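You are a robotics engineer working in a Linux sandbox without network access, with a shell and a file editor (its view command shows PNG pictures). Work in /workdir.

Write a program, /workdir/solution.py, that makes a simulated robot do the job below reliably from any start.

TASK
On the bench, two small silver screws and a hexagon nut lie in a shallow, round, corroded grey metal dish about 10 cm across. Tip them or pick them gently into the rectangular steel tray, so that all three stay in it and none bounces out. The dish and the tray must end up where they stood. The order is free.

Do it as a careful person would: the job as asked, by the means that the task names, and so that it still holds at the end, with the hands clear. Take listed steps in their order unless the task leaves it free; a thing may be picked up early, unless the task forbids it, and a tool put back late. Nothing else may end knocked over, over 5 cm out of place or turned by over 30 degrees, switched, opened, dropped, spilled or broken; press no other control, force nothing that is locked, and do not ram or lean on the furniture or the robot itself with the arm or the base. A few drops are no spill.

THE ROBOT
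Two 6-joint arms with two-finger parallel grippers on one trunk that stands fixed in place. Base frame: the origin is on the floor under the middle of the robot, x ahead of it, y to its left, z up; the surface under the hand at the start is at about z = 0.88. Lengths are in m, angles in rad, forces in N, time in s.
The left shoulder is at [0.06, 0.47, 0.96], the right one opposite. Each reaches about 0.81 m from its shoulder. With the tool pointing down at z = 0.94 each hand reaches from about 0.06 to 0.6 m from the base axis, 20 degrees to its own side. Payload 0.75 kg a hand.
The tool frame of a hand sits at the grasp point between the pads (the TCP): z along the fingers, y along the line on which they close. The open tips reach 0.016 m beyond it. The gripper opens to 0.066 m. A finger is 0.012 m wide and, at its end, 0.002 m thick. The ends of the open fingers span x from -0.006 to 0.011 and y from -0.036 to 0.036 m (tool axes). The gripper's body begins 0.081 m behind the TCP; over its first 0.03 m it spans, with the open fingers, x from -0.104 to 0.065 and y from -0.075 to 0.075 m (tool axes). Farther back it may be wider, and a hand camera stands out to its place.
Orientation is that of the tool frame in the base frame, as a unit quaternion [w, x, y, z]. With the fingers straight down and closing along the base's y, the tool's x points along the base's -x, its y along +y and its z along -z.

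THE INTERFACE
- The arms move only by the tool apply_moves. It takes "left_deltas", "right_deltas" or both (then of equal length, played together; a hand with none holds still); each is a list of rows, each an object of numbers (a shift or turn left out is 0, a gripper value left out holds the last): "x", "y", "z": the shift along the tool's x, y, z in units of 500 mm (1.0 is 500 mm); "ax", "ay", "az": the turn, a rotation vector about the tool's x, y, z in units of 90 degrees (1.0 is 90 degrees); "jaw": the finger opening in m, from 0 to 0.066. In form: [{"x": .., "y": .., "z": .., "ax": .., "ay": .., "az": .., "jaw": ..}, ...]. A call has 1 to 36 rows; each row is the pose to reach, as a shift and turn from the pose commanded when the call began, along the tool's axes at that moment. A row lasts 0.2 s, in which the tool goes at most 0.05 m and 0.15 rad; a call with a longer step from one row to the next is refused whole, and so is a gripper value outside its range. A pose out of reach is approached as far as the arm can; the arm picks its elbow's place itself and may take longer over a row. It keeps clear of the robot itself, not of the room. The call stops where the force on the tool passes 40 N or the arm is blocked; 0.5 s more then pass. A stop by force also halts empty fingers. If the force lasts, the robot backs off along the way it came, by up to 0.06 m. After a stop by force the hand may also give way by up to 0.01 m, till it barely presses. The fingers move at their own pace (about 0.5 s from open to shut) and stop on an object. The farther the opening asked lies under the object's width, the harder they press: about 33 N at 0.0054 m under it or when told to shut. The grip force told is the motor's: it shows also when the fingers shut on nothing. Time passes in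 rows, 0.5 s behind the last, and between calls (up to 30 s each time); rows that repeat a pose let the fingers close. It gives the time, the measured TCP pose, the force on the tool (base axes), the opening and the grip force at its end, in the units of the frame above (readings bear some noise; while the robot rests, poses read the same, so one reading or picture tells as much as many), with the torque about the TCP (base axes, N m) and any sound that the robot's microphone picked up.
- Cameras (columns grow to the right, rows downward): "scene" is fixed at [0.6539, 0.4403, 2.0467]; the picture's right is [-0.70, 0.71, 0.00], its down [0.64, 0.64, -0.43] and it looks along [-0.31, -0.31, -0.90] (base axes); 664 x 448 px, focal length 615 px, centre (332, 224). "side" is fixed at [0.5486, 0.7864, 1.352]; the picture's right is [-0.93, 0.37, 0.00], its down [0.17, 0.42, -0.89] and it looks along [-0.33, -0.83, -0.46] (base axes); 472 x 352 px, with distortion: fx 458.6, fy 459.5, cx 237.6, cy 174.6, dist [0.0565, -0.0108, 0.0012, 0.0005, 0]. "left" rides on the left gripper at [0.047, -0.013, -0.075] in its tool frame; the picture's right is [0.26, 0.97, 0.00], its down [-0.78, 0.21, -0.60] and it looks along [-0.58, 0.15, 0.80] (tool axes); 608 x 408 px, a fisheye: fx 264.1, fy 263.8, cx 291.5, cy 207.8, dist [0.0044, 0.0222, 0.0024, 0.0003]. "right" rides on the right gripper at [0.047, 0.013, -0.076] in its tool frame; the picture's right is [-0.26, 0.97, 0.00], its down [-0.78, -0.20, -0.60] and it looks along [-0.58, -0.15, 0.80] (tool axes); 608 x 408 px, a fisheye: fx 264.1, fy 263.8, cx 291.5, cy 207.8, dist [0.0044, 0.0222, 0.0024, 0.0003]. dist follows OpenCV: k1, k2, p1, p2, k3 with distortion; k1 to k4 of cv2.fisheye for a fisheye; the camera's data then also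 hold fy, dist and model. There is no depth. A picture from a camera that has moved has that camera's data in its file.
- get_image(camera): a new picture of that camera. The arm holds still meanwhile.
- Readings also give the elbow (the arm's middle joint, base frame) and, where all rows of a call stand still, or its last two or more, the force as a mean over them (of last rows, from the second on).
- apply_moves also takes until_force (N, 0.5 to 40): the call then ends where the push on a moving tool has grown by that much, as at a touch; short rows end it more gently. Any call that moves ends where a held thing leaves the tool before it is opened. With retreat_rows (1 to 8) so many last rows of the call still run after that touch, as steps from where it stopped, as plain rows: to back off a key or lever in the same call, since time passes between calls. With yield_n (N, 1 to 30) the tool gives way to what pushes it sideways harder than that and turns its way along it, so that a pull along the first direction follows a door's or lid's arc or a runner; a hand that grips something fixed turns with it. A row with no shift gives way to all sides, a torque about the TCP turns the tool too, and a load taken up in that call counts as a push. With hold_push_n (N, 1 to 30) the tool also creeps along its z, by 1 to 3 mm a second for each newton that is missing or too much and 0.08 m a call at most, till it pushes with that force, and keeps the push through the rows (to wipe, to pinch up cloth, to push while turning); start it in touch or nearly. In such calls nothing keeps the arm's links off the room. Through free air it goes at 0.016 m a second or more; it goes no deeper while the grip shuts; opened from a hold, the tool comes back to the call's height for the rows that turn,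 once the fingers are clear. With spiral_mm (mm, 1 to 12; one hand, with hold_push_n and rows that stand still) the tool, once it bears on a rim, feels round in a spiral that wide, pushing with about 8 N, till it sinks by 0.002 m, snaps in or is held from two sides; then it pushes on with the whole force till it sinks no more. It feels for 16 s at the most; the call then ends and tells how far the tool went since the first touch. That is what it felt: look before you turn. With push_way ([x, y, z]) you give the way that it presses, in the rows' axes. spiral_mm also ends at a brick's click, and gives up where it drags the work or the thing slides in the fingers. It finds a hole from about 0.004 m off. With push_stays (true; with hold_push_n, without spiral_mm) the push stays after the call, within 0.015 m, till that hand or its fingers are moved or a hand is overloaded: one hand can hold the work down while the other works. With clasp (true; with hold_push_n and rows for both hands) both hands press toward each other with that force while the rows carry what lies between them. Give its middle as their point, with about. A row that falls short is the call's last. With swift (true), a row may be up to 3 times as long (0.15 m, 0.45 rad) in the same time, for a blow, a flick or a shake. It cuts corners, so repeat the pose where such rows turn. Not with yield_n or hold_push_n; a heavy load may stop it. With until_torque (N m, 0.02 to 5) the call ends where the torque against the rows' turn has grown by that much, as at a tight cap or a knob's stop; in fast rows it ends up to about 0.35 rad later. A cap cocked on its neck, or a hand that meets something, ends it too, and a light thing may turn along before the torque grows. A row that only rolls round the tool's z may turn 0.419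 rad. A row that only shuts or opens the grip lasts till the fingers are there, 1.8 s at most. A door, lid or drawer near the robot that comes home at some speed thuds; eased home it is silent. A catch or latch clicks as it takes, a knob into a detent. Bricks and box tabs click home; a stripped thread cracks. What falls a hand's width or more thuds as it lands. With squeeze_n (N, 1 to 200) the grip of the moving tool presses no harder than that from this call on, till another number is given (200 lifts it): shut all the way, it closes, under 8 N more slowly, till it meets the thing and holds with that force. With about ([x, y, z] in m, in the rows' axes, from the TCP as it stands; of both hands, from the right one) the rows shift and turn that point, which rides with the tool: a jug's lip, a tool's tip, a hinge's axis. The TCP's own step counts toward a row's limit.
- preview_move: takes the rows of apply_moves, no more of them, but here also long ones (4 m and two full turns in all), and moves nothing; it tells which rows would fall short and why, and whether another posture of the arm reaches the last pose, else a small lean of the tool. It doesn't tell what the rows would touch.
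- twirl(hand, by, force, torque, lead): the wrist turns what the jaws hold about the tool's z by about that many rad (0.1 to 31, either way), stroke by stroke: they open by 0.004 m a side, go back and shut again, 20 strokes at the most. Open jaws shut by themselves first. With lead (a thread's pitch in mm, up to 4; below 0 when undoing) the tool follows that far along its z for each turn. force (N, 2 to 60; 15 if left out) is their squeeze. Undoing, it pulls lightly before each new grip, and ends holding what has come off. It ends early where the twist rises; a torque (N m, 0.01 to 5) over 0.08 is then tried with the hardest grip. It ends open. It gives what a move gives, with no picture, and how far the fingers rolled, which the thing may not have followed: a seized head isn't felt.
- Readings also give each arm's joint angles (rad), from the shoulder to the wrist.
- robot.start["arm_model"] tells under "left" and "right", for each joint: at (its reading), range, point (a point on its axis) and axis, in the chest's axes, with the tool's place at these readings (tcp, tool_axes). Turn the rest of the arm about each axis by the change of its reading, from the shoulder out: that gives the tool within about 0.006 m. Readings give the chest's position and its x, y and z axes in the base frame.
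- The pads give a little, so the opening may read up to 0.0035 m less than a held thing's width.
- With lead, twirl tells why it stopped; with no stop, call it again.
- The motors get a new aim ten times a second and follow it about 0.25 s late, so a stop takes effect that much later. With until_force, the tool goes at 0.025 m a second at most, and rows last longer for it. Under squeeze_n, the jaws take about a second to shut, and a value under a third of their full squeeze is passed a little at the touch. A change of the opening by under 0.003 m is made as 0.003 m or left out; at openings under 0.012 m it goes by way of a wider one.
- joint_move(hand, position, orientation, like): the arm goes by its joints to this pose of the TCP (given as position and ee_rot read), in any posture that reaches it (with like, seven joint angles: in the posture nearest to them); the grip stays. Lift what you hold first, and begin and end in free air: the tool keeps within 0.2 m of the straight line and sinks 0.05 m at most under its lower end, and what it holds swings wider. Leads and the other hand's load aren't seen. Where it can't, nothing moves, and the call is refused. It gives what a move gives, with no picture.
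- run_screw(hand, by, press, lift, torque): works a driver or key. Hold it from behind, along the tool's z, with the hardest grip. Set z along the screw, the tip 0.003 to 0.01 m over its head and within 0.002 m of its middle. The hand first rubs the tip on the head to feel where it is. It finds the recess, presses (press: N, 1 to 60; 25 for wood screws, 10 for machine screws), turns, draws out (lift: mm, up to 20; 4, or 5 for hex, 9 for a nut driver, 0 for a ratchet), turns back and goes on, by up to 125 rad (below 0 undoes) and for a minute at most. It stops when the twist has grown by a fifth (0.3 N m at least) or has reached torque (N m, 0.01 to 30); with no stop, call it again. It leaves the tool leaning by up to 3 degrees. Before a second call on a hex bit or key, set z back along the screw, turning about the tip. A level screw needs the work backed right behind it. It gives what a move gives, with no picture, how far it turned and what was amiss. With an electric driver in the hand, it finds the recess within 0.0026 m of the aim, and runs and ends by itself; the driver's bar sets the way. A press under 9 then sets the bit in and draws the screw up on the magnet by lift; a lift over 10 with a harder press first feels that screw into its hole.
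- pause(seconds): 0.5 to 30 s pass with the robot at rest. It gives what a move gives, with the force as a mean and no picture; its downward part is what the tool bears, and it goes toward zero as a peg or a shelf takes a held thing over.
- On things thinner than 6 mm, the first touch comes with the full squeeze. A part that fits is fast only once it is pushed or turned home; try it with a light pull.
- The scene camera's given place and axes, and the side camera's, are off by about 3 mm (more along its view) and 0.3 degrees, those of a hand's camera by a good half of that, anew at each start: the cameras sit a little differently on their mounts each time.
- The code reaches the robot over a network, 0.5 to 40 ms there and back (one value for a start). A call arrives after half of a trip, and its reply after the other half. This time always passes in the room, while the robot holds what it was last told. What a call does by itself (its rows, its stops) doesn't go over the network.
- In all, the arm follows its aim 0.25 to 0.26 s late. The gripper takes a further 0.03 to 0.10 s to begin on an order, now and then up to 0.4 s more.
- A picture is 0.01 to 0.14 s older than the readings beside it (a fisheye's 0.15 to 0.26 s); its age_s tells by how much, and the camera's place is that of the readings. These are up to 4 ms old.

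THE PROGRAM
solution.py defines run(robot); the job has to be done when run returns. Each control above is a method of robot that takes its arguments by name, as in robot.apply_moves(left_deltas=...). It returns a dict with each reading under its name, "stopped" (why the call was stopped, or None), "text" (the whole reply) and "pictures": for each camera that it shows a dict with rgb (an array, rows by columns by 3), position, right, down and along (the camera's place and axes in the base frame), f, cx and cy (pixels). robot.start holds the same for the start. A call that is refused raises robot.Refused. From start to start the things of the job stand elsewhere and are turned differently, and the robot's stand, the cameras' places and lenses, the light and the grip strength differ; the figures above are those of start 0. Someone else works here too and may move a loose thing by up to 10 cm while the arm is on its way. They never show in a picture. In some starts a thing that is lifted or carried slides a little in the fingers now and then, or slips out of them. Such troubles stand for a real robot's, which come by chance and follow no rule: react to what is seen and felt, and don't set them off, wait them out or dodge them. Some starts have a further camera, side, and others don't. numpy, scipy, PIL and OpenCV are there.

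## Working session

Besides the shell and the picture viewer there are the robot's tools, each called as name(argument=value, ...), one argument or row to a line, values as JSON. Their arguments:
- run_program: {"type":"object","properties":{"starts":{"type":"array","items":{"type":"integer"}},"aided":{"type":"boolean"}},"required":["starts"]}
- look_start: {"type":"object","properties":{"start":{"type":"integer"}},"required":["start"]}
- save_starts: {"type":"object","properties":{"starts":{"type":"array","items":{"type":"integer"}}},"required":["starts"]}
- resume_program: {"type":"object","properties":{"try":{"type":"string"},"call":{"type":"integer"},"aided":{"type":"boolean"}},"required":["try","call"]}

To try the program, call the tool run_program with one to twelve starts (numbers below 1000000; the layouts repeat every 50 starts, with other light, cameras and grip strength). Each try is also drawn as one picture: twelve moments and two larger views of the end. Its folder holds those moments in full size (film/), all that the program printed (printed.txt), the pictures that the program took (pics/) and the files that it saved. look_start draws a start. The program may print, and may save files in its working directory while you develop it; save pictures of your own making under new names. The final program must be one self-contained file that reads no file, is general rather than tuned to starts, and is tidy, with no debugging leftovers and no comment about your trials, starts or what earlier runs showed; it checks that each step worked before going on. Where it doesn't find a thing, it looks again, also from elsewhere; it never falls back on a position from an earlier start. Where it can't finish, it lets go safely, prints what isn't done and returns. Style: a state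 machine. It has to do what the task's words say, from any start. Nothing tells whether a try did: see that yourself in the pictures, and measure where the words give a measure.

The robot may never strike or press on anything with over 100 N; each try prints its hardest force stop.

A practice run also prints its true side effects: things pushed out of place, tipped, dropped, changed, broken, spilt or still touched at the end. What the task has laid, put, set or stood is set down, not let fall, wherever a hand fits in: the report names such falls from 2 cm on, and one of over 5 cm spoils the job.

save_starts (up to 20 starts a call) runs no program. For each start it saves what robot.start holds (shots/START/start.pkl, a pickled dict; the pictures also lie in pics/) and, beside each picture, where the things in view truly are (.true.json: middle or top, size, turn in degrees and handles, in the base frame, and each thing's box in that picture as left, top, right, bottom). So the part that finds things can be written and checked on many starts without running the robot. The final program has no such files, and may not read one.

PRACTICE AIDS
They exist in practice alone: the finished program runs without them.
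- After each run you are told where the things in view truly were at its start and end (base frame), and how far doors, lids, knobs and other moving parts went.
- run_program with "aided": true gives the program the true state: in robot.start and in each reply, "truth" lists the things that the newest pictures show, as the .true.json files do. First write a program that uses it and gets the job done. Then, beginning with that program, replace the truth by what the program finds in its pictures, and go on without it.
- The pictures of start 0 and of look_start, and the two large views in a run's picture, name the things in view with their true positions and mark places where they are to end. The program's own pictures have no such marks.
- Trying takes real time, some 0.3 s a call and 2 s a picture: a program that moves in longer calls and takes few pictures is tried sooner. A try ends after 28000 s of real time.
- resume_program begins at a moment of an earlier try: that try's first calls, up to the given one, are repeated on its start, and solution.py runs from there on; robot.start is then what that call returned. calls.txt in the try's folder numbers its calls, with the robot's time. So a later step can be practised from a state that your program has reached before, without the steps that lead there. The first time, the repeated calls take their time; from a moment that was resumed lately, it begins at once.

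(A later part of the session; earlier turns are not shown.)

View /tmp/m1.png

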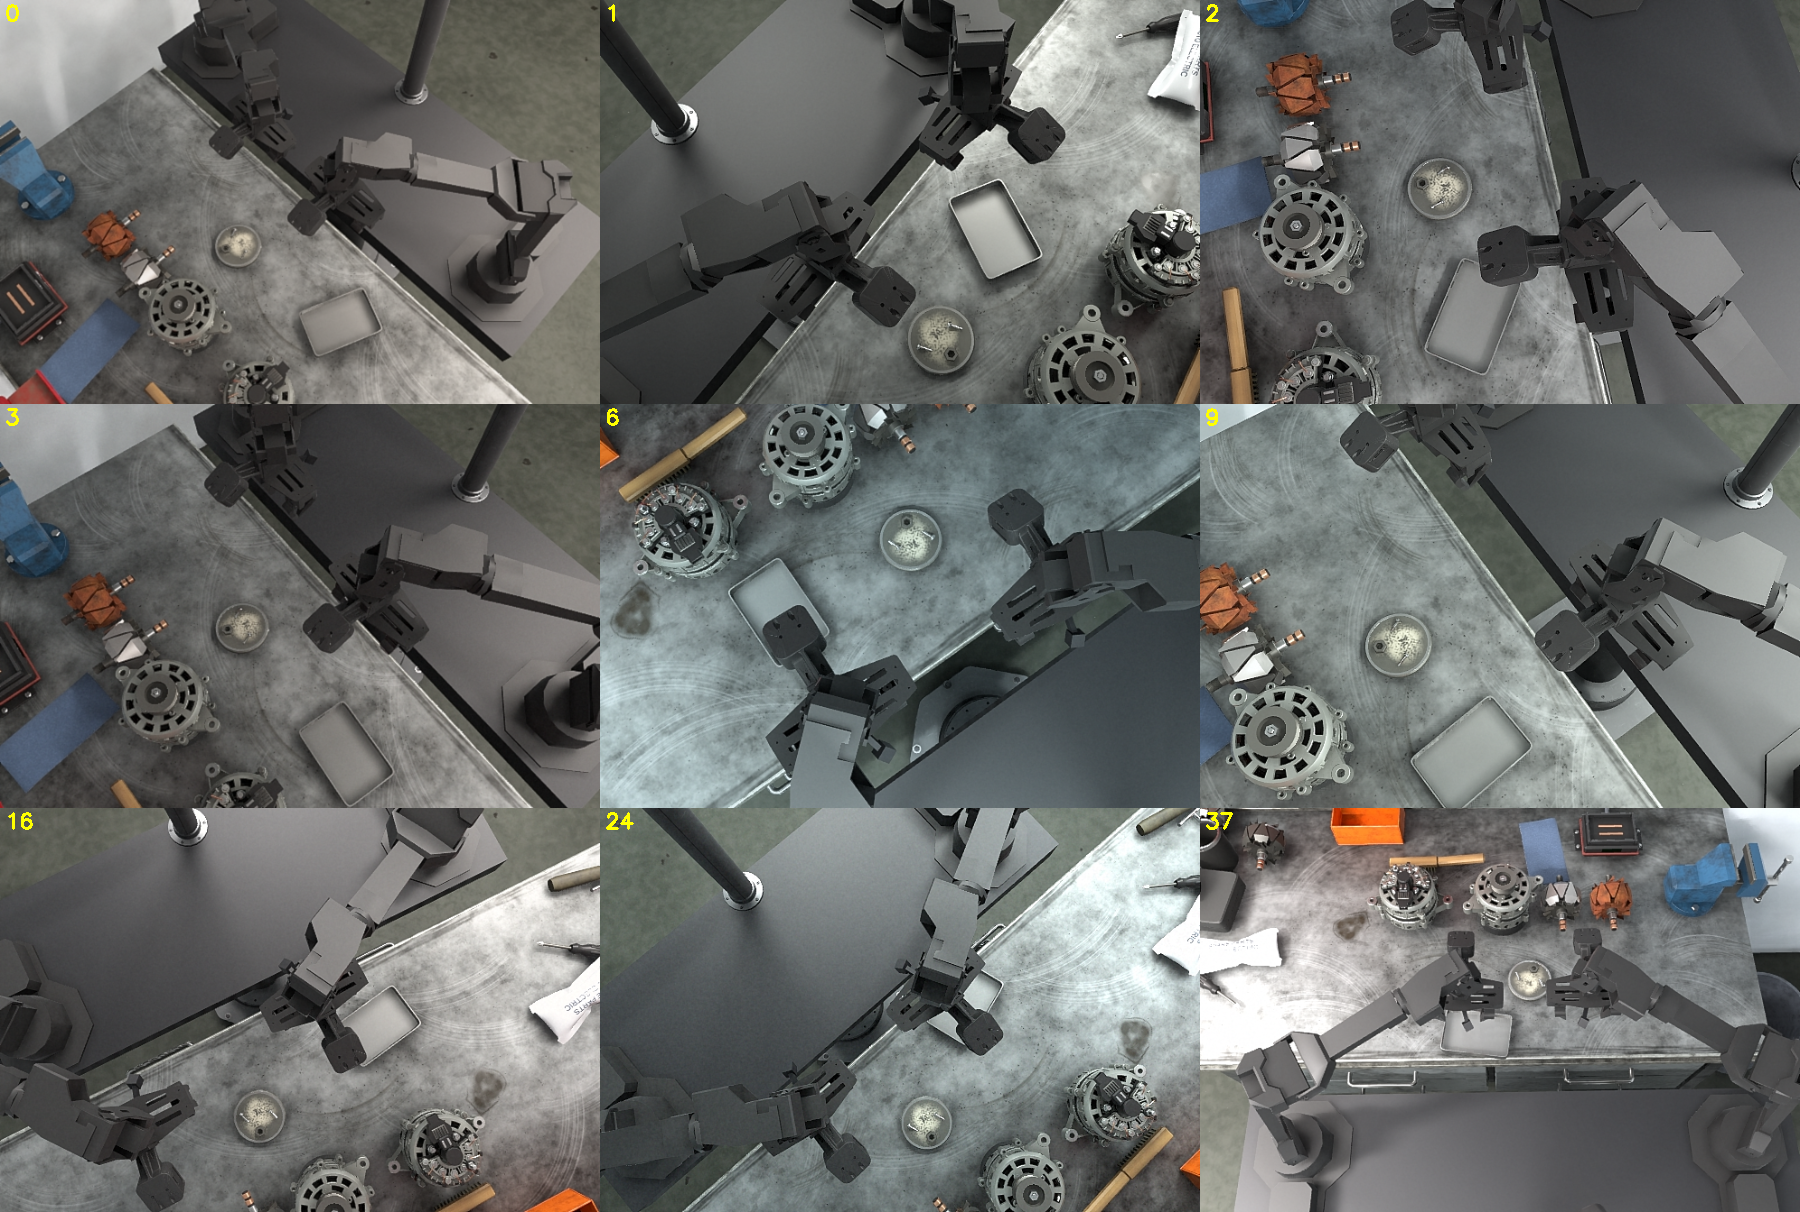

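View /tmp/m2.png

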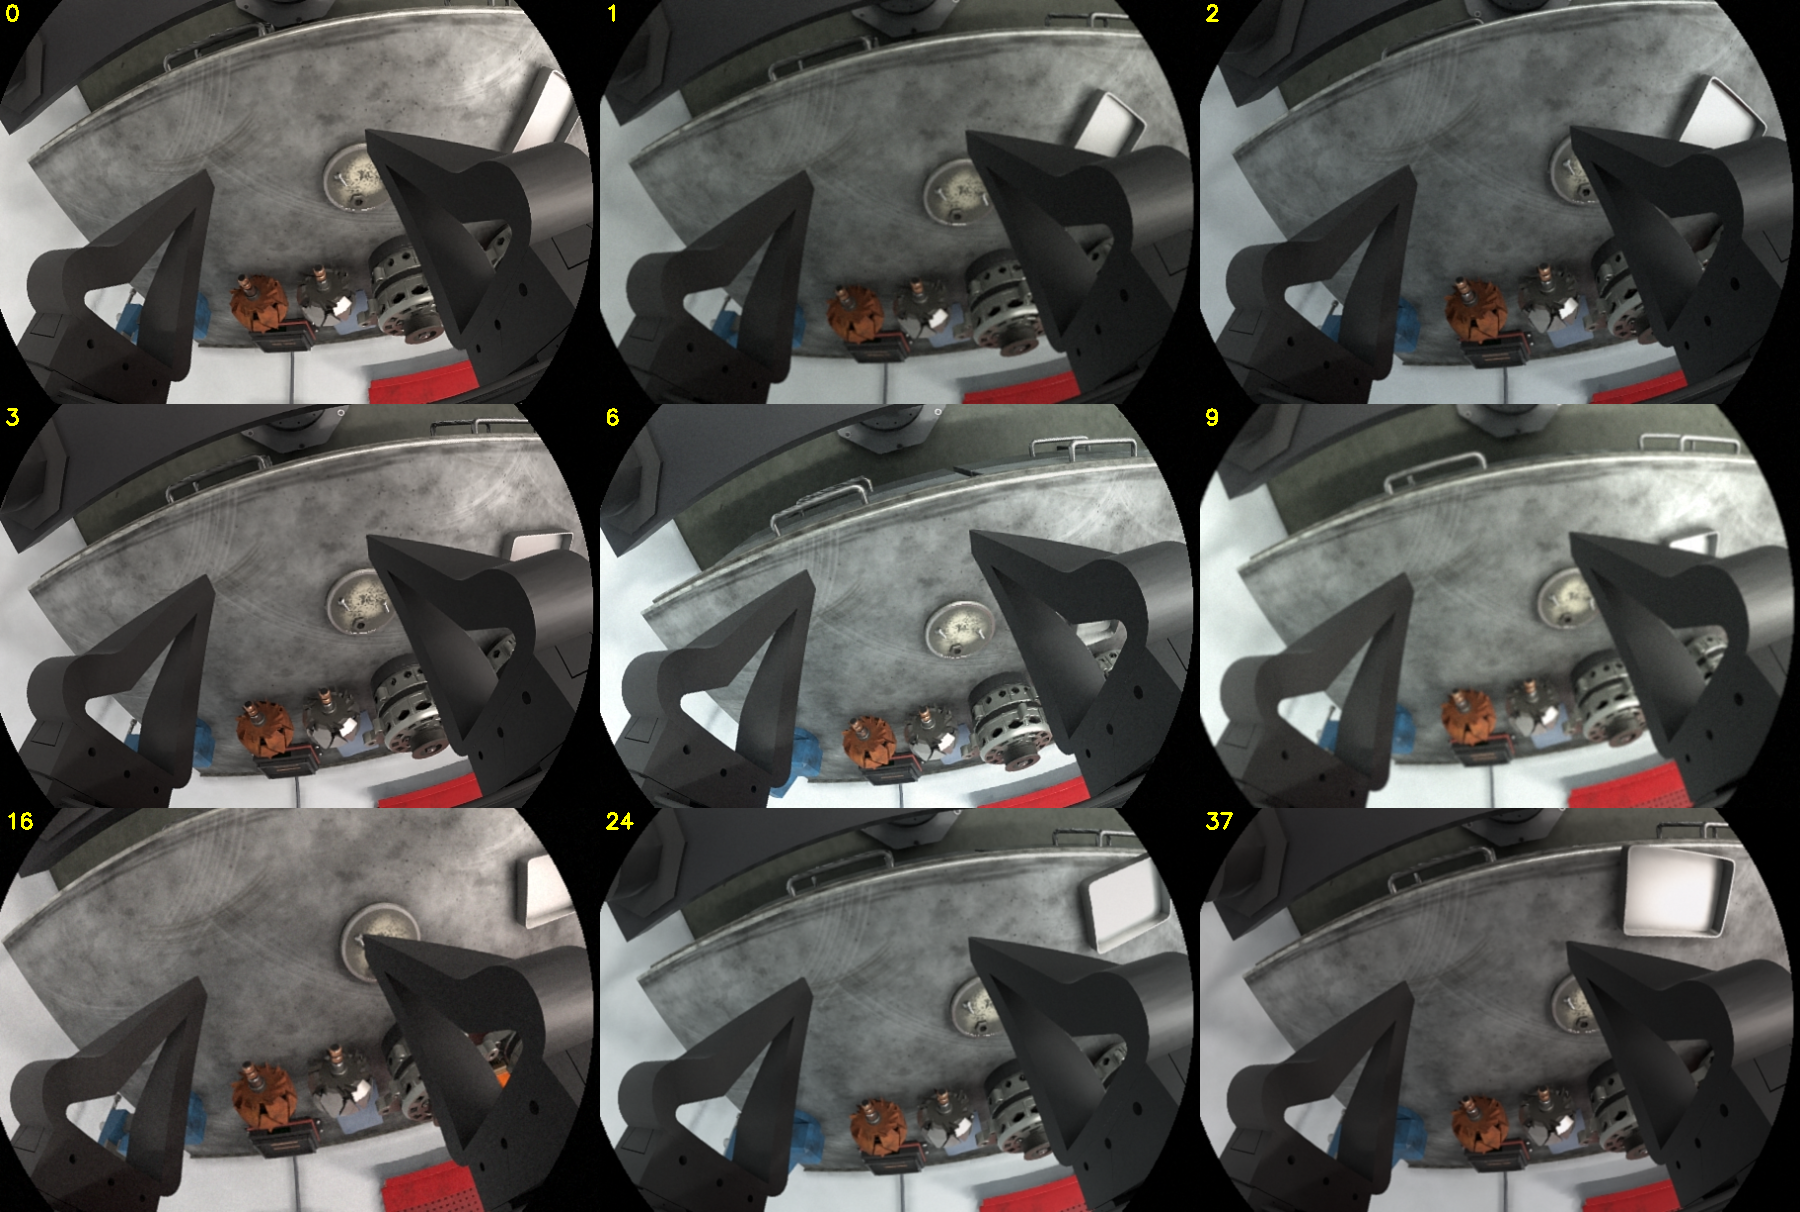

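```bash
cd /workdir; cat > dev/reach.py <<'E'
import json,glob,pickle,os,sys
import numpy as np
for s in sorted(int(x) for x in os.listdir('shots')):
    th={}
    d=pickle.load(open(f'shots/{s}/start.pkl','rb'))
    for f in glob.glob(f'shots/{s}/pics/*.true.json'):
        for t in json.load(open(f))['things']: th[t['name']]=t
    D=np.array(th['corroded end plate']['centre'][:2]);T=np.array(th['steel parts tray']['centre'][:2])
    L=np.array([.06,.47]);R=np.array([.06,-.47])
    n=np.linalg.norm
    p=d['pictures']
    print(s,'L: %.3f %.3f  R: %.3f %.3f'%(n(D-L),n(T-L),n(D-R),n(T-R)),'scene',p['scene']['position'].round(2),p['scene']['f'],p['scene']['rgb'].shape,p['scene'].get('model'),'side',p['side']['position'].round(2),'hand',p['left']['f'],p['left']['rgb'].shape,p['left'].get('model'),d['left_position'],d['right_position'])
E
python3 dev/reach.py | cut -c1-230
cat > solution.py <<'E'
import numpy as np, pickle
from scipy.spatial.transform import Rotation as Rot
def quat(q): return Rot.from_quat([q[1],q[2],q[3],q[0]]).as_matrix()
DOWN=np.array([[-1.,0,0],[0,1,0],[0,0,-1]])
def ori(head,tilt,roll=0):
    return Rot.from_euler('z',head,degrees=True).as_matrix()@Rot.from_euler('y',-tilt,degrees=True).as_matrix()@DOWN@Rot.from_euler('z',roll,degrees=True).as_matrix()
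class Arm:
    def __init__(s,robot,side,log):
        s.r=robot;s.side=side;s.log=log
        s.p=np.array(robot.start[side+'_position']);s.R=quat(robot.start[side+'_ee_rot'])
    def go(s,p,R,jaw=None,v=0.03,**kw):
        p=np.array(p,float)
        d=s.R.T@(p-s.p);w=Rot.from_matrix(s.R.T@R).as_rotvec()
        n=int(max(1,np.ceil(np.linalg.norm(d)/v),np.ceil(np.linalg.norm(w)/0.12)))
        rows=[]
        for i in range(1,n+1):
            a=d*i/n/0.5;b=w*i/n/(np.pi/2)
            r=dict(x=a[0],y=a[1],z=a[2],ax=b[0],ay=b[1],az=b[2])
            if jaw is not None:r['jaw']=jaw
            rows.append({k:float(x) for k,x in r.items()})
        o=s.r.apply_moves(**{s.side+'_deltas':rows},**kw)
        s.p=p;s.R=R
        print('cmd',p.round(4),'err',(np.array(o[s.side+'_position'])-p).round(4),np.degrees(Rot.from_matrix(quat(o[s.side+'_ee_rot'])@R.T).as_rotvec()).round(1),o['stopped'],o[s.side+'_contact_force'],o[s.side+'_joint angles'],list(o.get('pictures',{})))
        s.log.append(o)
        return o
def run(robot):
    log=[robot.start]
    tr={t['name']:t for t in robot.start['truth']} if isinstance(robot.start['truth'],list) else None
    print(type(robot.start['truth']), str(robot.start['truth'])[:300])
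    D=np.array(tr['corroded end plate']['centre'])
    L=Arm(robot,'left',log);R=Arm(robot,'right',log)
    o=R.go([0.25,-0.3,1.1],DOWN)
    print(o['text'],o.keys())
    def shot(c):
        o=robot.get_image(camera=c);log.append(o);return o
    h=np.degrees(np.arctan2(D[1]-.47,D[0]-.06))
    for dz,t in ((0.15,20),(0.08,20),(0.045,20),(0.045,35),(0.03,35)):
        L.go(D+[0,0,dz],ori(h,t))
        o=shot('left')
    print(o['text'],o.keys())
    shot('side');shot('scene')
    for j in (0.03,0.015,0.0):
        L.go(L.p,L.R,jaw=j); shot('left')
    pickle.dump(log,open('log.pkl','wb'))
E
```

```text
0 L: 0.583 0.376  R: 0.614 0.840 scene [0.65 0.44 2.05] 615.4 (448, 664, 3) None side [0.55 0.79 1.35] hand 264.1 (408, 608, 3) fisheye [0.2973, 0.1929, 1.1305] [0.2879, -0.0336, 1.0869]
1 L: 0.622 0.454  R: 0.575 0.720 scene [ 0.45 -0.16  1.71] 586.6 (448, 664, 3) None side [ 0.35 -0.62  1.16] hand 264.1 (408, 608, 3) fisheye [0.3113, 0.1695, 1.0886] [0.2786, -0.0815, 1.0871]
2 L: 0.663 0.490  R: 0.538 0.693 scene [0.39 0.19 1.74] 615.4 (448, 664, 3) None side [0.37 0.71 1.18] hand 264.1 (408, 608, 3) fisheye [0.2661, 0.1154, 1.1236] [0.3144, -0.1635, 1.0884]
3 L: 0.622 0.418  R: 0.575 0.828 scene [0.55 0.3  1.73] 519.4 (448, 664, 3) None side [ 0.53 -0.56  1.21] hand 264.1 (408, 608, 3) fisheye [0.3118, 0.1688, 1.0885] [0.2748, -0.0922, 1.0879]
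4 L: 0.622 0.438  R: 0.575 0.733 scene [ 0.29 -0.    1.77] 615.4 (448, 664, 3) None side [-0.42  0.72  1.48] hand 264.1 (408, 608, 3) fisheye [0.3151, 0.1631, 1.0879] [0.2692, -0.1081, 1.1162]
5 L: 0.622 0.403  R: 0.575 0.824 scene [0.46 0.33 2.1 ] 615.4 (448, 664, 3) None side [ 0.29 -0.57  1.3 ] hand 264.1 (408, 608, 3) fisheye [0.2976, 0.1917, 1.0891] [0.2702, -0.1063, 1.0882]
6 L: 0.653 0.512  R: 0.608 0.810 scene [0.3  0.13 1.76] 610.4 (448, 664, 3) None side [0.73 0.66 1.31] hand 264.1 (408, 608, 3) fisheye [0.303, 0.1843, 1.1188] [0.2803, -0.0737, 1.0872]
7 L: 0.653 0.417  R: 0.608 0.826 scene [0.48 0.29 1.79] 550.3 (448, 664, 3) None side [0.68 0.8  1.21] hand 264.1 (408, 608, 3) fisheye [0.3048, 0.1816, 1.0882] [0.2821, -0.0662, 1.0874]
8 L: 0.616 0.497  R: 0.645 0.770 scene [0.36 0.24 1.74] 615.4 (448, 664, 3) None side [0.77 0.61 1.29] hand 264.1 (408, 608, 3) fisheye [0.3053, 0.1805, 1.0889] [0.2814, -0.0691, 1.0871]
9 L: 0.692 0.541  R: 0.573 0.724 scene [0.49 0.22 1.71] 615.4 (448, 664, 3) None side [0.16 0.63 1.27] hand 264.1 (408, 608, 3) fisheye [0.2634, 0.1221, 1.0875] [0.3106, -0.171, 1.1113]
10 L: 0.622 0.441  R: 0.575 0.748 scene [0.61 0.08 1.72] 615.4 (448, 664, 3) None side [0.5  0.76 1.29] hand 264.1 (408, 608, 3) fisheye [0.2639, 0.1202, 1.1109] [0.2802, -0.0746, 1.0868]
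11 L: 0.653 0.452  R: 0.608 0.681 scene [ 0.29 -0.04  1.78] 615.4 (448, 664, 3) None side [0.36 0.75 1.28] hand 264.1 (408, 608, 3) fisheye [0.3125, 0.1673, 1.0886] [0.271, -0.1032, 1.0875]
12 L: 0.616 0.422  R: 0.645 0.807 scene [ 0.48 -0.03  1.75] 569.0 (448, 664, 3) None side [0.51 1.12 1.43] hand 264.1 (408, 608, 3) fisheye [0.3392, 0.246, 1.0888] [0.2852, -0.0549, 1.0878]
13 L: 0.622 0.429  R: 0.575 0.748 scene [0.52 0.34 2.08] 615.4 (448, 664, 3) None side [ 0.52 -0.59  1.16] hand 264.1 (408, 608, 3) fisheye [0.2707, 0.1049, 1.0881] [0.2661, -0.1144, 1.0879]
14 L: 0.653 0.418  R: 0.608 0.760 scene [0.58 0.25 1.74] 615.4 (448, 664, 3) None side [0.84 0.61 1.23] hand 264.1 (408, 608, 3) fisheye [0.3072, 0.1764, 1.088] [0.2694, -0.1065, 1.0884]
15 L: 0.692 0.529  R: 0.573 0.700 scene [0.42 0.1  1.76] 613.0 (448, 664, 3) None side [ 0.29 -1.01  1.22] hand 264.1 (408, 608, 3) fisheye [0.2799, 0.0772, 1.0879] [0.2624, -0.123, 1.0881]
16 L: 0.705 0.441  R: 0.502 0.705 scene [ 0.35 -0.    1.8 ] 495.4 (448, 664, 3) None side [0.49 0.67 1.3 ] hand 264.1 (408, 608, 3) fisheye [0.2851, 0.0534, 1.0875] [0.3429, -0.2396, 1.0888]
17 L: 0.622 0.420  R: 0.575 0.724 scene [0.55 0.09 1.72] 615.4 (448, 664, 3) None side [-0.04  0.68  1.18] hand 264.1 (408, 608, 3) fisheye [0.2625, 0.1232, 1.1247] [0.2652, -0.1177, 1.0878]
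18 L: 0.622 0.497  R: 0.575 0.671 scene [ 0.32 -0.03  1.74] 615.4 (448, 664, 3) None side [0.14 0.68 1.21] hand 264.1 (408, 608, 3) fisheye [0.2642, 0.1202, 1.1209] [0.2698, -0.1062, 1.0875]
19 L: 0.622 0.410  R: 0.575 0.760 scene [0.18 0.15 2.13] 615.4 (448, 664, 3) None side [ 0.78 -0.43  1.18] hand 264.1 (408, 608, 3) fisheye [0.2607, 0.1282, 1.0887] [0.2743, -0.095, 1.088]
20 L: 0.583 0.336  R: 0.614 0.841 scene [0.35 0.25 1.79] 558.2 (448, 664, 3) None side [ 0.62 -0.45  1.32] hand 264.1 (408, 608, 3) fisheye [0.2863, 0.2092, 1.1164] [0.2789, -0.0779, 1.0879]
21 L: 0.583 0.357  R: 0.614 0.817 scene [0.49 0.14 1.77] 615.4 (448, 664, 3) None side [ 0.58 -0.87  1.22] hand 264.1 (408, 608, 3) fisheye [0.31, 0.1729, 1.0887] [0.2837, -0.0602, 1.0877]
22 L: 0.622 0.464  R: 0.575 0.686 scene [0.03 0.13 1.7 ] 615.4 (448, 664, 3) None side [ 0.3  -0.6   1.34] hand 264.1 (408, 608, 3) fisheye [0.3138, 0.1632, 1.0885] [0.27, -0.1066, 1.0884]
23 L: 0.663 0.468  R: 0.538 0.686 scene [ 0.55 -0.09  1.72] 541.1 (448, 664, 3) None side [-0.2  -0.45  1.22] hand 264.1 (408, 608, 3) fisheye [0.2755, 0.0917, 1.0875] [0.3098, -0.1716, 1.0892]
24 L: 0.622 0.372  R: 0.575 0.701 scene [0.3  0.01 1.8 ] 498.2 (448, 664, 3) None side [-0.2   0.64  1.19] hand 264.1 (408, 608, 3) fisheye [0.2634, 0.123, 1.0889] [0.2618, -0.125, 1.0879]
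25 L: 0.583 0.380  R: 0.614 0.882 scene [0.32 0.3  1.8 ] 520.9 (448, 664, 3) None side [ 0.32 -0.52  1.35] hand 264.1 (408, 608, 3) fisheye [0.3413, 0.2415, 1.0896] [0.2794, -0.0784, 1.0879]
26 L: 0.622 0.415  R: 0.575 0.688 scene [0.36 0.15 1.78] 615.4 (448, 664, 3) None side [0.57 0.73 1.18] hand 264.1 (408, 608, 3) fisheye [0.2693, 0.1078, 1.0878] [0.2789, -0.0802, 1.0879]
27 L: 0.622 0.393  R: 0.575 0.725 scene [0.4  0.18 2.14] 615.4 (448, 664, 3) None side [-0.28  0.57  1.22] hand 264.1 (408, 608, 3) fisheye [0.3112, 0.1695, 1.0886] [0.2789, -0.079, 1.1214]
28 L: 0.622 0.445  R: 0.575 0.726 scene [0.34 0.17 1.76] 615.4 (448, 664, 3) None side [0.64 0.65 1.32] hand 264.1 (408, 608, 3) fisheye [0.2696, 0.108, 1.0882] [0.2715, -0.1024, 1.0877]
29 L: 0.616 0.396  R: 0.645 0.855 scene [0.28 0.43 1.74] 527.8 (448, 664, 3) None side [ 0.31 -0.54  1.3 ] hand 264.1 (408, 608, 3) fisheye [0.3476, 0.2324, 1.0885] [0.2794, -0.0768, 1.0873]
30 L: 0.622 0.408  R: 0.575 0.781 scene [0.35 0.34 1.75] 585.9 (448, 664, 3) None side [0.49 0.81 1.18] hand 264.1 (408, 608, 3) fisheye [0.2997, 0.1894, 1.1403] [0.2829, -0.0658, 1.1078]
31 L: 0.653 0.422  R: 0.608 0.778 scene [0.18 0.13 1.78] 544.7 (448, 664, 3) None side [ 0.64 -0.52  1.32] hand 264.1 (408, 608, 3) fisheye [0.2635, 0.1222, 1.0877] [0.2812, -0.0698, 1.0871]
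32 L: 0.622 0.422  R: 0.575 0.739 scene [0.37 0.03 1.78] 559.8 (448, 664, 3) None side [0.44 0.78 1.23] hand 264.1 (408, 608, 3) fisheye [0.268, 0.1113, 1.088] [0.2682, -0.1109, 1.1128]
33 L: 0.622 0.477  R: 0.575 0.689 scene [0.35 0.12 1.76] 615.4 (448, 664, 3) None side [0.23 0.72 1.26] hand 264.1 (408, 608, 3) fisheye [0.2624, 0.1244, 1.1289] [0.2753, -0.0921, 1.0875]
34 L: 0.653 0.410  R: 0.608 0.804 scene [0.29 0.18 1.81] 571.0 (448, 664, 3) None side [-0.14 -0.42  1.25] hand 264.1 (408, 608, 3) fisheye [0.2993, 0.19, 1.0889] [0.2798, -0.0768, 1.0874]
35 L: 0.583 0.361  R: 0.614 0.796 scene [0.05 0.1  1.75] 615.4 (448, 664, 3) None side [ 0.79 -0.38  1.17] hand 264.1 (408, 608, 3) fisheye [0.3249, 0.2636, 1.1254] [0.2849, -0.055, 1.0872]
36 L: 0.622 0.409  R: 0.575 0.712 scene [0.37 0.35 2.09] 615.4 (448, 664, 3) None side [0.48 0.74 1.24] hand 264.1 (408, 608, 3) fisheye [0.3143, 0.1635, 1.0885] [0.2622, -0.1239, 1.0881]
37 L: 0.622 0.445  R: 0.575 0.612 scene [-0.12  0.05  2.07] 615.4 (448, 664, 3) None side [-0.24 -0.49  1.19] hand 264.1 (408, 608, 3) fisheye [0.2673, 0.1132, 1.0879] [0.2672, -0.113, 1.0885]
38 L: 0.583 0.396  R: 0.614 0.836 scene [0.31 0.22 1.79] 570.9 (448, 664, 3) None side [0.23 0.83 1.32] hand 264.1 (408, 608, 3) fisheye [0.3016, 0.186, 1.0882] [0.2789, -0.0786, 1.0873]
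39 L: 0.622 0.428  R: 0.575 0.798 scene [ 0.31 -0.    1.77] 481.2 (448, 664, 3) None side [ 0.61 -0.88  1.39] hand 264.1 (408, 608, 3) fisheye [0.2648, 0.1192, 1.0889] [0.2648, -0.1177, 1.0878]
```

run_program(
  starts=[0],
  aided=true,
)

```text
start 0: the program ran to its end; ended at 11 s after 19 calls; force stops 0; side effects: corroded cover is still touched; picture: runs/003_start0/film.png
truly, at the start (base frame, m): loose screw middle [0.437, 0.047, 0.896], turned -90.0 degrees; steel parts tray middle [0.395, 0.3, 0.891], turned 157.0 degrees; loose screw middle [0.418, -0.007, 0.896], turned 129.0 degrees; large nut middle [0.455, 0.01, 0.896], turned -90.0 degrees; corroded end plate middle [0.43, 0.02, 0.886], turned -90.0 degrees; fitted regulator middle [0.591, 0.3, 1.022], turned -90.0 degrees; regulator screw middle [0.601, 0.276, 1.009], turned -90.0 degrees; regulator screw middle [0.601, 0.323, 1.009], turned -90.0 degrees; shaft nut middle [0.615, 0.08, 1.026], turned -70.0 degrees; ribbed pulley middle [0.615, 0.08, 1.017], turned -70.0 degrees; bright rotor middle [0.613, -0.06, 0.929], turned -90.0 degrees; pulley-up alternator middle [0.615, 0.08, 0.956], turned -70.0 degrees; upper right drawer middle [0.391, -0.148, 0.736], slid to 0.0 (shut 0.0, open 0.32); clean alternator middle [0.62, 0.3, 0.956], turned -90.0 degrees; rusty rotor middle [0.613, -0.18, 0.929], turned -90.0 degrees; upper middle drawer middle [0.391, 0.377, 0.736], slid to 0.0 (shut 0.0, open 0.32)
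truly, at the end (base frame, m): loose screw middle [0.445, 0.052, 0.896], turned -90.0 degrees; steel parts tray middle [0.395, 0.3, 0.891], turned 157.0 degrees; loose screw middle [0.429, -0.005, 0.896], turned 123.0 degrees; large nut middle [0.464, 0.015, 0.896], turned -90.0 degrees; corroded end plate middle [0.44, 0.026, 0.886], turned -90.0 degrees; pulley-up alternator middle [0.615, 0.08, 0.956], turned -70.0 degrees; bright rotor middle [0.613, -0.06, 0.929], turned -90.0 degrees; ribbed pulley middle [0.615, 0.08, 1.017], turned -70.0 degrees; shaft nut middle [0.615, 0.08, 1.026], turned -70.0 degrees; upper right drawer middle [0.391, -0.148, 0.736], slid to 0.0 (shut 0.0, open 0.32); rusty rotor middle [0.613, -0.18, 0.929], turned -90.0 degrees; regulator screw middle [0.601, 0.276, 1.009], turned -90.0 degrees; fitted regulator middle [0.591, 0.3, 1.022], turned -90.0 degrees; clean alternator middle [0.62, 0.3, 0.956], turned -90.0 degrees; regulator screw middle [0.601, 0.323, 1.009], turned -90.0 degrees; lower right drawer middle [0.391, -0.148, 0.592], slid to 0.0 (shut 0.0, open 0.32)
truly, parts that move: upper right drawer slides from 0 (shut) to 320 (open) mm: 0 at the start, 0 to 0 on the way, 0 at the end; upper middle drawer slides from 0 (shut) to 320 (open) mm: 0 at the start, 0 to 0 on the way, 0 at the end; lower right drawer slides from 0 (shut) to 320 (open) mm: 0 at the start, 0 to 0 on the way, 0 at the end
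-0.328, 0.0, 1.782, 0.007, 1.688, 0.726] []
time_s: 2.4
left_position: [0.2972, 0.1928, 1.1306]
left_ee_rot: [-0.003, 0.001, 1.0, 0.004]
left_contact_force: [-2.1, 1.7, -0.3]
left_torque: [-0.09, -0.01, -0.02]
left_gripper_width: 0.066
left_finger_force: 0.0
left_joint angles: [0.864, 0.058, 0.0, 1.264, 0.0, 1.833, 0.86]
left_elbow: [0.1097, 0.4121, 1.2561]
right_position: [0.2521, -0.2981, 1.0985]
right_ee_rot: [-0.002, 0.001, 1.0, 0.003]
right_contact_force: [8.7, 8.0, 5.0]
right_torque: [0.16, -0.31, -0.09]
right_gripper_width: 0.066
right_finger_force: 0.0
right_joint angles: [0.724, -0.328, 0.0, 1.782, 0.007, 1.688, 0.726]
right_elbow: [0.0299, -0.497, 1.2631]
right joints allow a turn about the tool's z of: [2.269, -3.665]
chest position: [0.0001, -0.0001, 0.9601]
chest axes: [[1.0, 0.0, 0.0], [0.0, 1.0, 0.0], [0.0, 0.0, 1.0]] dict_keys(['stopped', 'text', 'time_s', 'left_position', 'left_ee_rot', 'left_contact_force', 'left_torque', 'left_gripper_width', 'left_finger_force', 'left_joint angles', 'left_elbow', 'right_position', 'right_ee_rot', 'right_contact_force', 'right_torque', 'right_gripper_width', 'right_finger_force', 'right_joint angles', 'right_elbow', "right joints allow a turn about the tool's z of", 'chest position', 'chest axes', 'truth', 'pictures'])
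cmd [0.43  0.02  1.036] err [-0.002   0.0021 -0.0005] [0.6 0.3 0.3] None [-14.6, 17.4, -7.4] [0.885, 0.597, 0.0, 0.81, -0.007, 1.4, 0.007] []
cmd [0.43  0.02  0.966] err [ 0.0006 -0.0005 -0.0084] [ 1.   0.7 -0. ] None [9.9, -13.3, 3.7] [0.883, 0.609, 0.0, 1.045, 0.0, 1.161, -0.002] []
cmd [0.43  0.02  0.931] err [ 0.0006 -0.0007  0.0018] [ 0.2  0.1 -0.2] None [4.9, -6.6, 5.3] [0.883, 0.609, 0.0, 1.133, -0.002, 1.056, -0.002] []
cmd [0.43  0.02  0.931] err [-0.0011  0.0004 -0.0161] [1.6 1.4 0. ] None [12.3, -16.5, -1.6] [0.883, 0.497, 0.0, 1.457, 0.002, 0.614, -0.002] []
cmd [0.43  0.02  0.916] err [ 0.0006 -0.0014 -0.0014] [ 0.2  0.3 -0.1] None [9.2, -9.7, 5.1] [0.883, 0.492, 0.0, 1.48, 0.002, 0.565, 0.0] []
taken dict_keys(['stopped', 'text', 'taken', 'truth', 'pictures'])
cmd [0.43  0.02  0.916] err [-0.0005 -0.0022 -0.0018] [0.  0.2 0. ] None [7.8, -11.0, 4.4] [0.885, 0.492, 0.0, 1.484, 0.002, 0.559, 0.003] []
cmd [0.43  0.02  0.916] err [-0.0004 -0.0018 -0.0018] [0.  0.2 0. ] None [1.0, -4.1, 0.3] [0.885, 0.492, 0.0, 1.484, 0.002, 0.559, 0.002] []
cmd [0.43  0.02  0.916] err [-0.0008 -0.0022 -0.0021] [0.2 0.3 0.1] None [2.6, -2.6, 0.7] [0.885, 0.492, 0.0, 1.484, 0.002, 0.56, 0.002] []
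```

```bash
cd /workdir; ls runs/003_start0 runs/003_start0/pics; cat runs/003_start0/calls.txt | cut -c1-200; head -c 1500 runs/003_start0/printed.txt; cat > dev/tile.py <<'E'
import sys,cv2,numpy as np
out=sys.argv[1]; nc=int(sys.argv[2]); sc=float(sys.argv[3])
ims=[]
for f in sys.argv[4:]:
    im=cv2.imread(f); im=cv2.resize(im,(int(608*sc),int(408*sc)),interpolation=cv2.INTER_CUBIC)
    cv2.putText(im,f.split('/')[-1][:-4],(5,16),0,0.5,(0,255,255),1); ims.append(im)
while len(ims)%nc: ims.append(ims[0]*0)
cv2.imwrite(out,np.vstack([np.hstack(ims[i:i+nc]) for i in range(0,len(ims),nc)]))
E
python3 dev/tile.py /tmp/m.png 3 1 $(ls runs/003_start0/pics/*.png | grep -v 000_ | grep -v scene)
```

```text
runs/003_start0:
calls.txt
film
film.png
log.pkl
pics
printed.txt
solution.py

runs/003_start0/pics:
000_left.json
000_left.png
000_right.json
000_right.png
000_scene.json
000_scene.png
000_side.json
000_side.png
003_left.json
003_left.png
006_left.json
006_left.png
008_left.json
008_left.png
010_left.json
010_left.png
012_left.json
012_left.png
013_side.json
013_side.png
014_scene.json
014_scene.png
016_left.json
016_left.png
018_left.json
018_left.png
020_left.json
020_left.png
1 2.4 s apply_moves
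2 4.5 s apply_moves
3 4.5 s get_image
4 5.7 s apply_moves
5 5.7 s get_image
6 6.6 s apply_moves
7 6.7 s get_image
8 7.8 s apply_moves
9 7.8 s get_image
10 8.5 s apply_moves
11 8.6 s get_image
12 8.6 s get_image
13 8.6 s get_image
14 9.5 s apply_moves
15 9.6 s get_image
16 10.5 s apply_moves
17 10.5 s get_image
18 11.5 s apply_moves
19 11.5 s get_image
<class 'list'> [{'name': 'loose screw', 'centre': [0.437, 0.047, 0.896], 'size': [0.01, 0.01, 0.022], 'yaw': -90.0, 'tilt': 82, 'foot_top_z': [0.888, 0.903]}, {'name': 'steel parts tray', 'centre': [0.395, 0.3, 0.891], 'size': [0.15, 0.1, 0.022], 'yaw': 157.0, 'tilt': 0, 'foot_top_z': [0.88, 0.902]}, {'name': 'loo
cmd [ 0.25 -0.3   1.1 ] err [ 0.0021  0.0019 -0.0015] [ 0.3  0.2 -0.1] None [8.7, 8.0, 5.0] [0.724, -0.328, 0.0, 1.782, 0.007, 1.688, 0.726] []
time_s: 2.4
left_position: [0.2972, 0.1928, 1.1306]
left_ee_rot: [-0.003, 0.001, 1.0, 0.004]
left_contact_force: [-2.1, 1.7, -0.3]
left_torque: [-0.09, -0.01, -0.02]
left_gripper_width: 0.066
left_finger_force: 0.0
left_joint angles: [0.864, 0.058, 0.0, 1.264, 0.0, 1.833, 0.86]
left_elbow: [0.1097, 0.4121, 1.2561]
right_position: [0.2521, -0.2981, 1.0985]
right_ee_rot: [-0.002, 0.001, 1.0, 0.003]
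right_contact_force: [8.7, 8.0, 5.0]
right_torque: [0.16, -0.31, -0.09]
right_gripper_width: 0.066
right_finger_force: 0.0
right_joint angles: [0.724, -0.328, 0.0, 1.782, 0.007, 1.688, 0.726]
right_elbow: [0.0299, -0.497, 1.2631]
right joints allow a turn about the tool's z of: [2.269, -3.665]
chest position: [0.0001, -0.0001, 0.9601]
chest axes: [[1.0, 0.0, 0.0], [0.0, 1.0, 0.0], [0.0, 0.0, 1.0]] dict_keys(['stopped', 'text', 'time_s', 'left_position', 'left_ee_rot', 'left_contact_force', 'left_torque', 'left_gripper_width', 'left_finger_force', 'left_joint angles', 'left_elbow', 'right_position', 'right_ee_rot', 'right_contact_for
```

View /tmp/m.png

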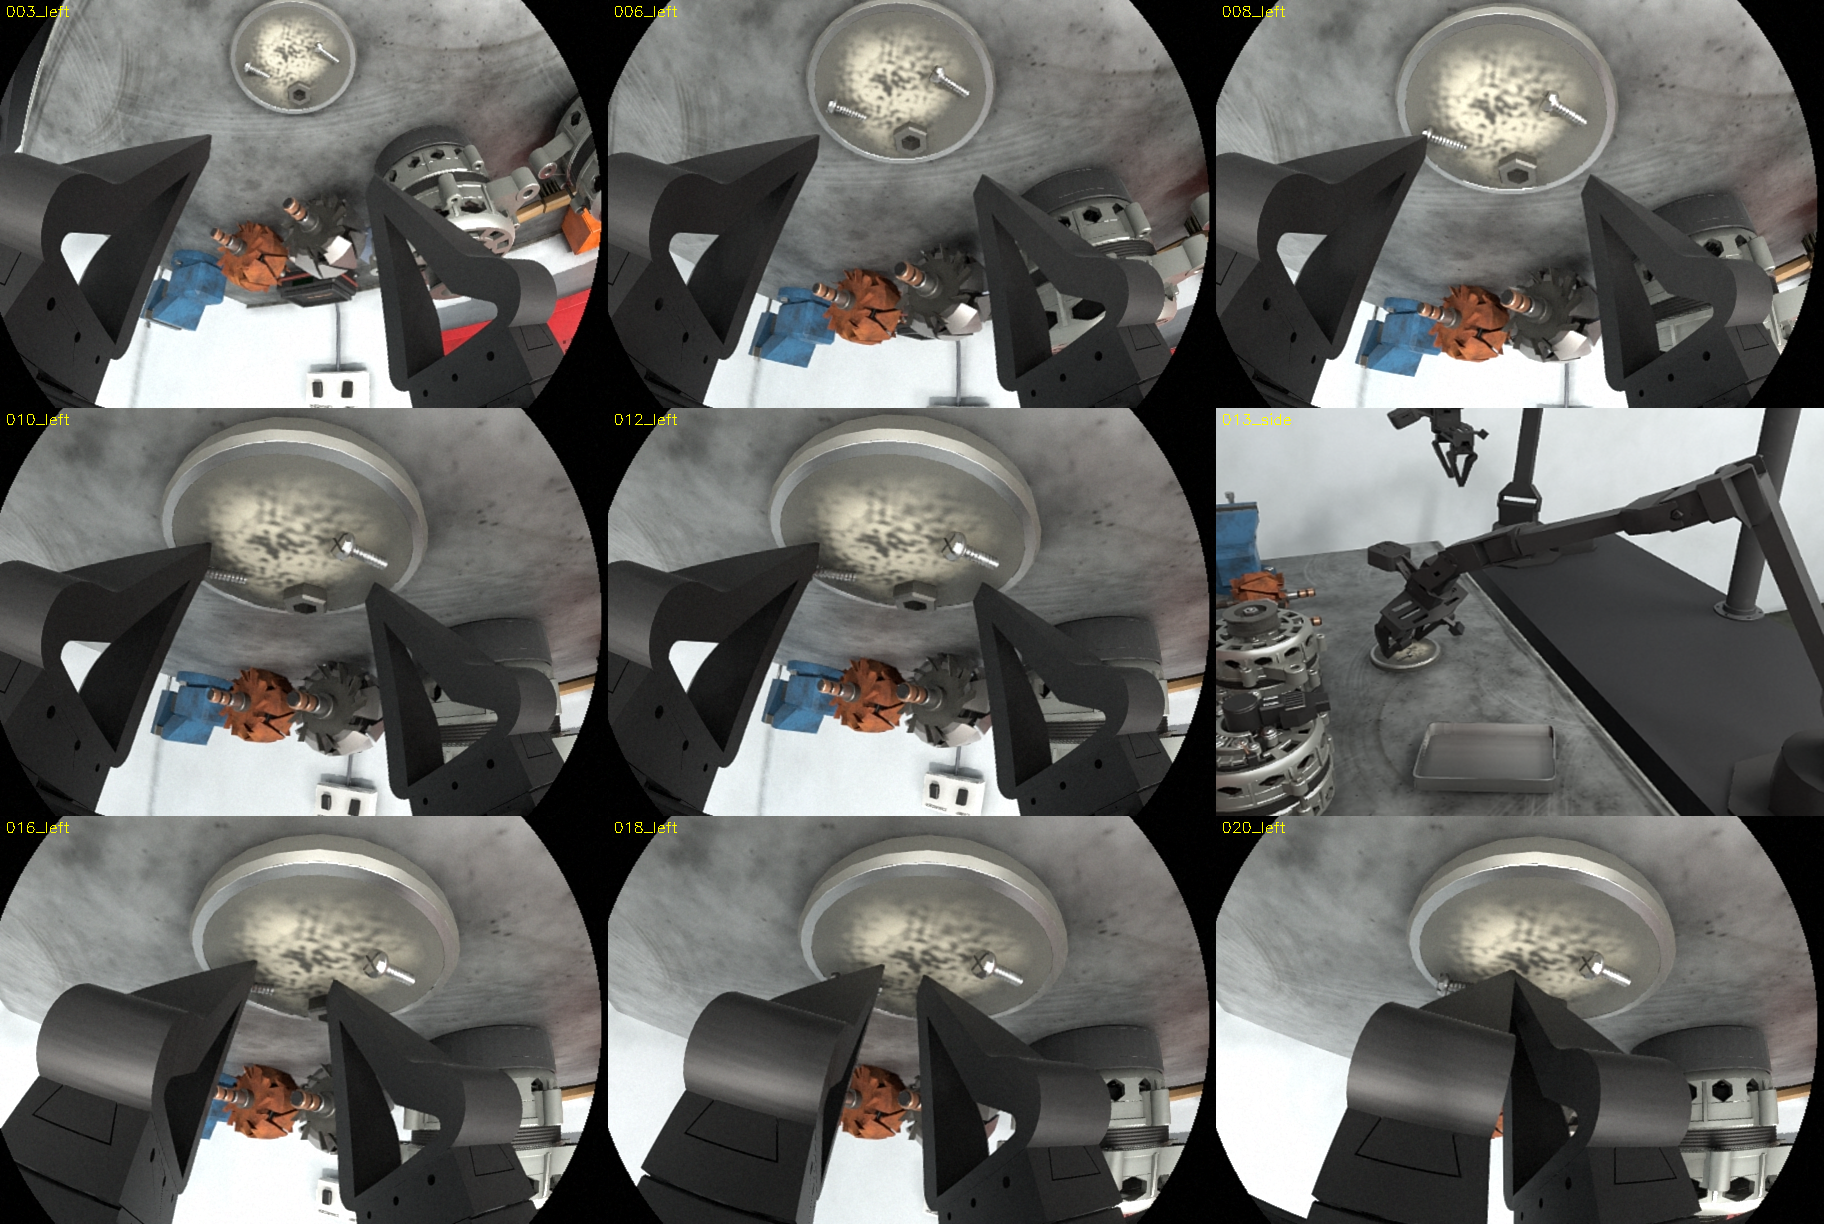

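View /workdir/runs/003_start0/film.png

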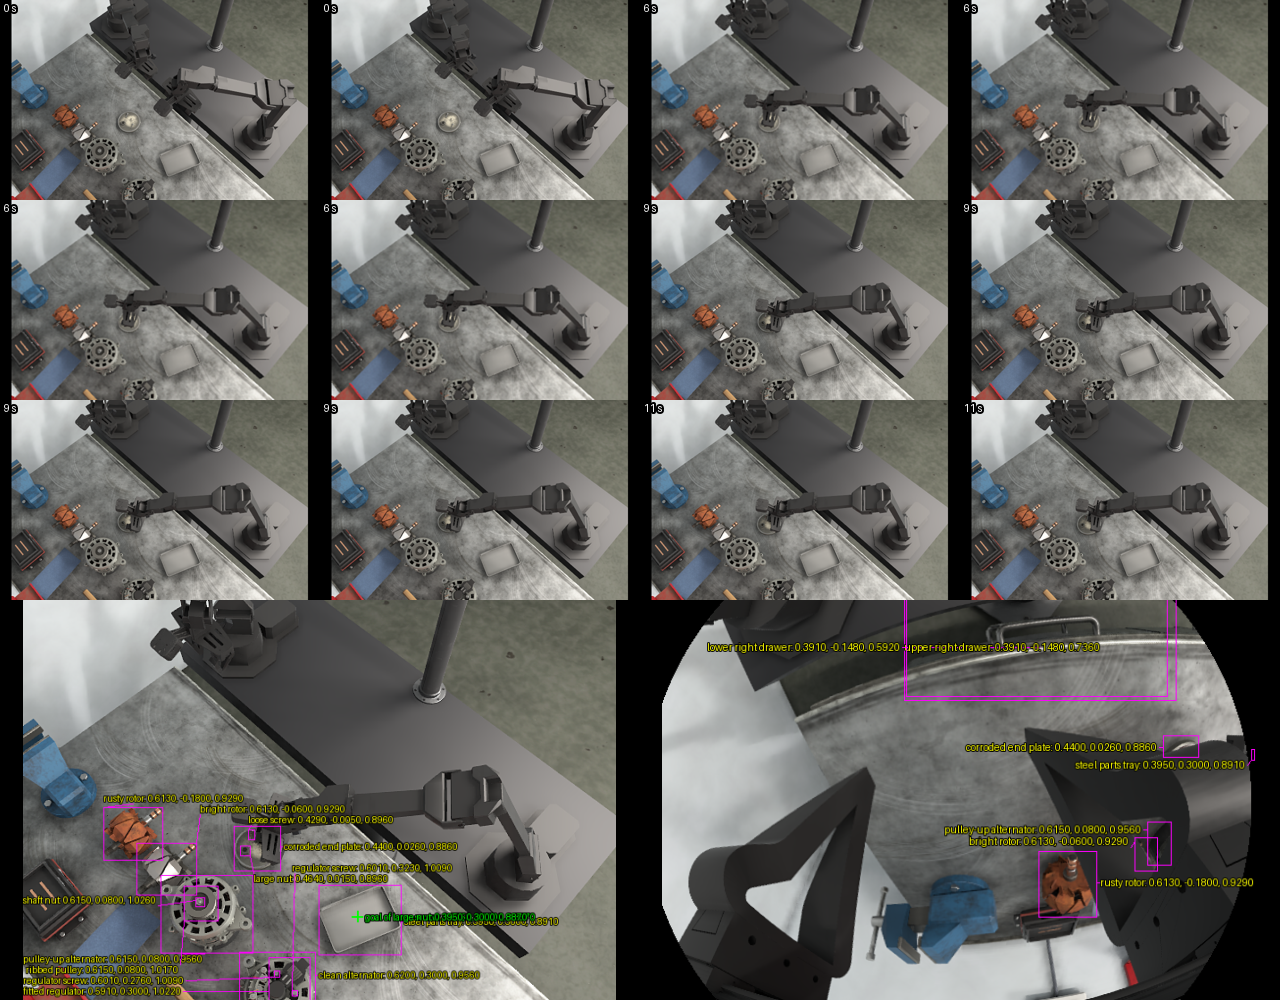

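```bash
cd /workdir; cat > dev/geo.py <<'E'
import numpy as np, cv2, pickle, json, glob
from scipy.spatial.transform import Rotation as Rot
def quat(q): return Rot.from_quat([q[1],q[2],q[3],q[0]]).as_matrix()
class View:
    def __init__(s,p):
        s.rgb=p['rgb']; s.pos=np.array(p['position'],float)
        s.R=Rot.from_matrix(np.array([p['right'],p['down'],p['along']],float).T).as_matrix()
        s.f=np.array([p['f'],p.get('fy',p['f'])]); s.c=np.array([p['cx'],p['cy']])
        s.k=np.array(p.get('dist',np.zeros(5))); s.fish=p.get('model')=='fisheye'
        s.gray=cv2.cvtColor(s.rgb,cv2.COLOR_RGB2GRAY).astype(np.float32)
    def cam2px(s,q):
        if s.fish:
            r=np.hypot(q[...,0],q[...,1])+1e-12; t=np.arctan2(r,q[...,2]); t2=t*t; k=s.k
            d=t*(1+t2*(k[0]+t2*(k[1]+t2*(k[2]+t2*k[3]))))
            u=q[...,:2]*(d/r)[...,None]
        else:
            u=q[...,:2]/np.maximum(q[...,2:],1e-6); x,y=u[...,0],u[...,1]; r2=x*x+y*y; k=s.k
            g=1+r2*(k[0]+r2*(k[1]+r2*k[4]))
            u=np.stack([x*g+2*k[2]*x*y+k[3]*(r2+2*x*x),y*g+k[2]*(r2+2*y*y)+2*k[3]*x*y],-1)
        return u*s.f+s.c
    def px(s,P): return s.cam2px((np.asarray(P)-s.pos)@s.R)
    def ray(s,uv):
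        u=(np.asarray(uv,float)-s.c)/s.f
        if s.fish:
            d=np.linalg.norm(u,axis=-1)+1e-12;t=d.copy();k=s.k
            for _ in range(12):
                t2=t*t;t=d/(1+t2*(k[0]+t2*(k[1]+t2*(k[2]+t2*k[3]))))
            q=np.concatenate([u*(np.sin(t)/d)[...,None],np.cos(t)[...,None]],-1)
        else:
            q=np.concatenate([u,np.ones(u.shape[:-1]+(1,))],-1)
            for _ in range(8): q[...,:2]+=u-(s.cam2px(q)-s.c)/s.f
        return q@s.R.T
    def onplane(s,uv,z):
        r=s.ray(uv); return s.pos+r*((z-s.pos[2])/r[...,2])[...,None]
    def ortho(s,c,z,half,res,img=None):
        n=int(round(half/res)); a=np.arange(-n,n+1)*res
        X,Y=np.meshgrid(c[0]+a,c[1]-a)
        uv=s.px(np.stack([X,Y,X*0+z],-1)).astype(np.float32)
        return cv2.remap(s.rgb if img is None else img,uv[...,0],uv[...,1],cv2.INTER_CUBIC)
E
cat > /tmp/a.py <<'E'
import sys; sys.path.insert(0,'dev')
from geo import *
log=pickle.load(open('runs/003_start0/log.pkl','rb'))
ims=[]
for o in log[1:]:
    for c,p in o['pictures'].items():
        if c!='left': continue
        v=View(p); ims.append(v.ortho([.43,.02],.892,.075,.00025))
cv2.imwrite('/tmp/m.png',np.vstack([np.hstack(ims[:3]),np.hstack(ims[3:6])])[...,::-1])
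print([ (t['name'],t.get('box')) for t in log[5]['truth']])
E
python3 /tmp/a.py
```

```text
[('loose screw', None), ('steel parts tray', None), ('loose screw', None), ('large nut', None), ('corroded end plate', None), ('pulley-up alternator', None), ('ribbed pulley', None), ('shaft nut', None), ('bright rotor', None), ('rusty rotor', None), ('upper right drawer', None), ('regulator screw', None), ('fitted regulator', None), ('clean alternator', None), ('regulator screw', None), ('blue shop rag', None)]
```

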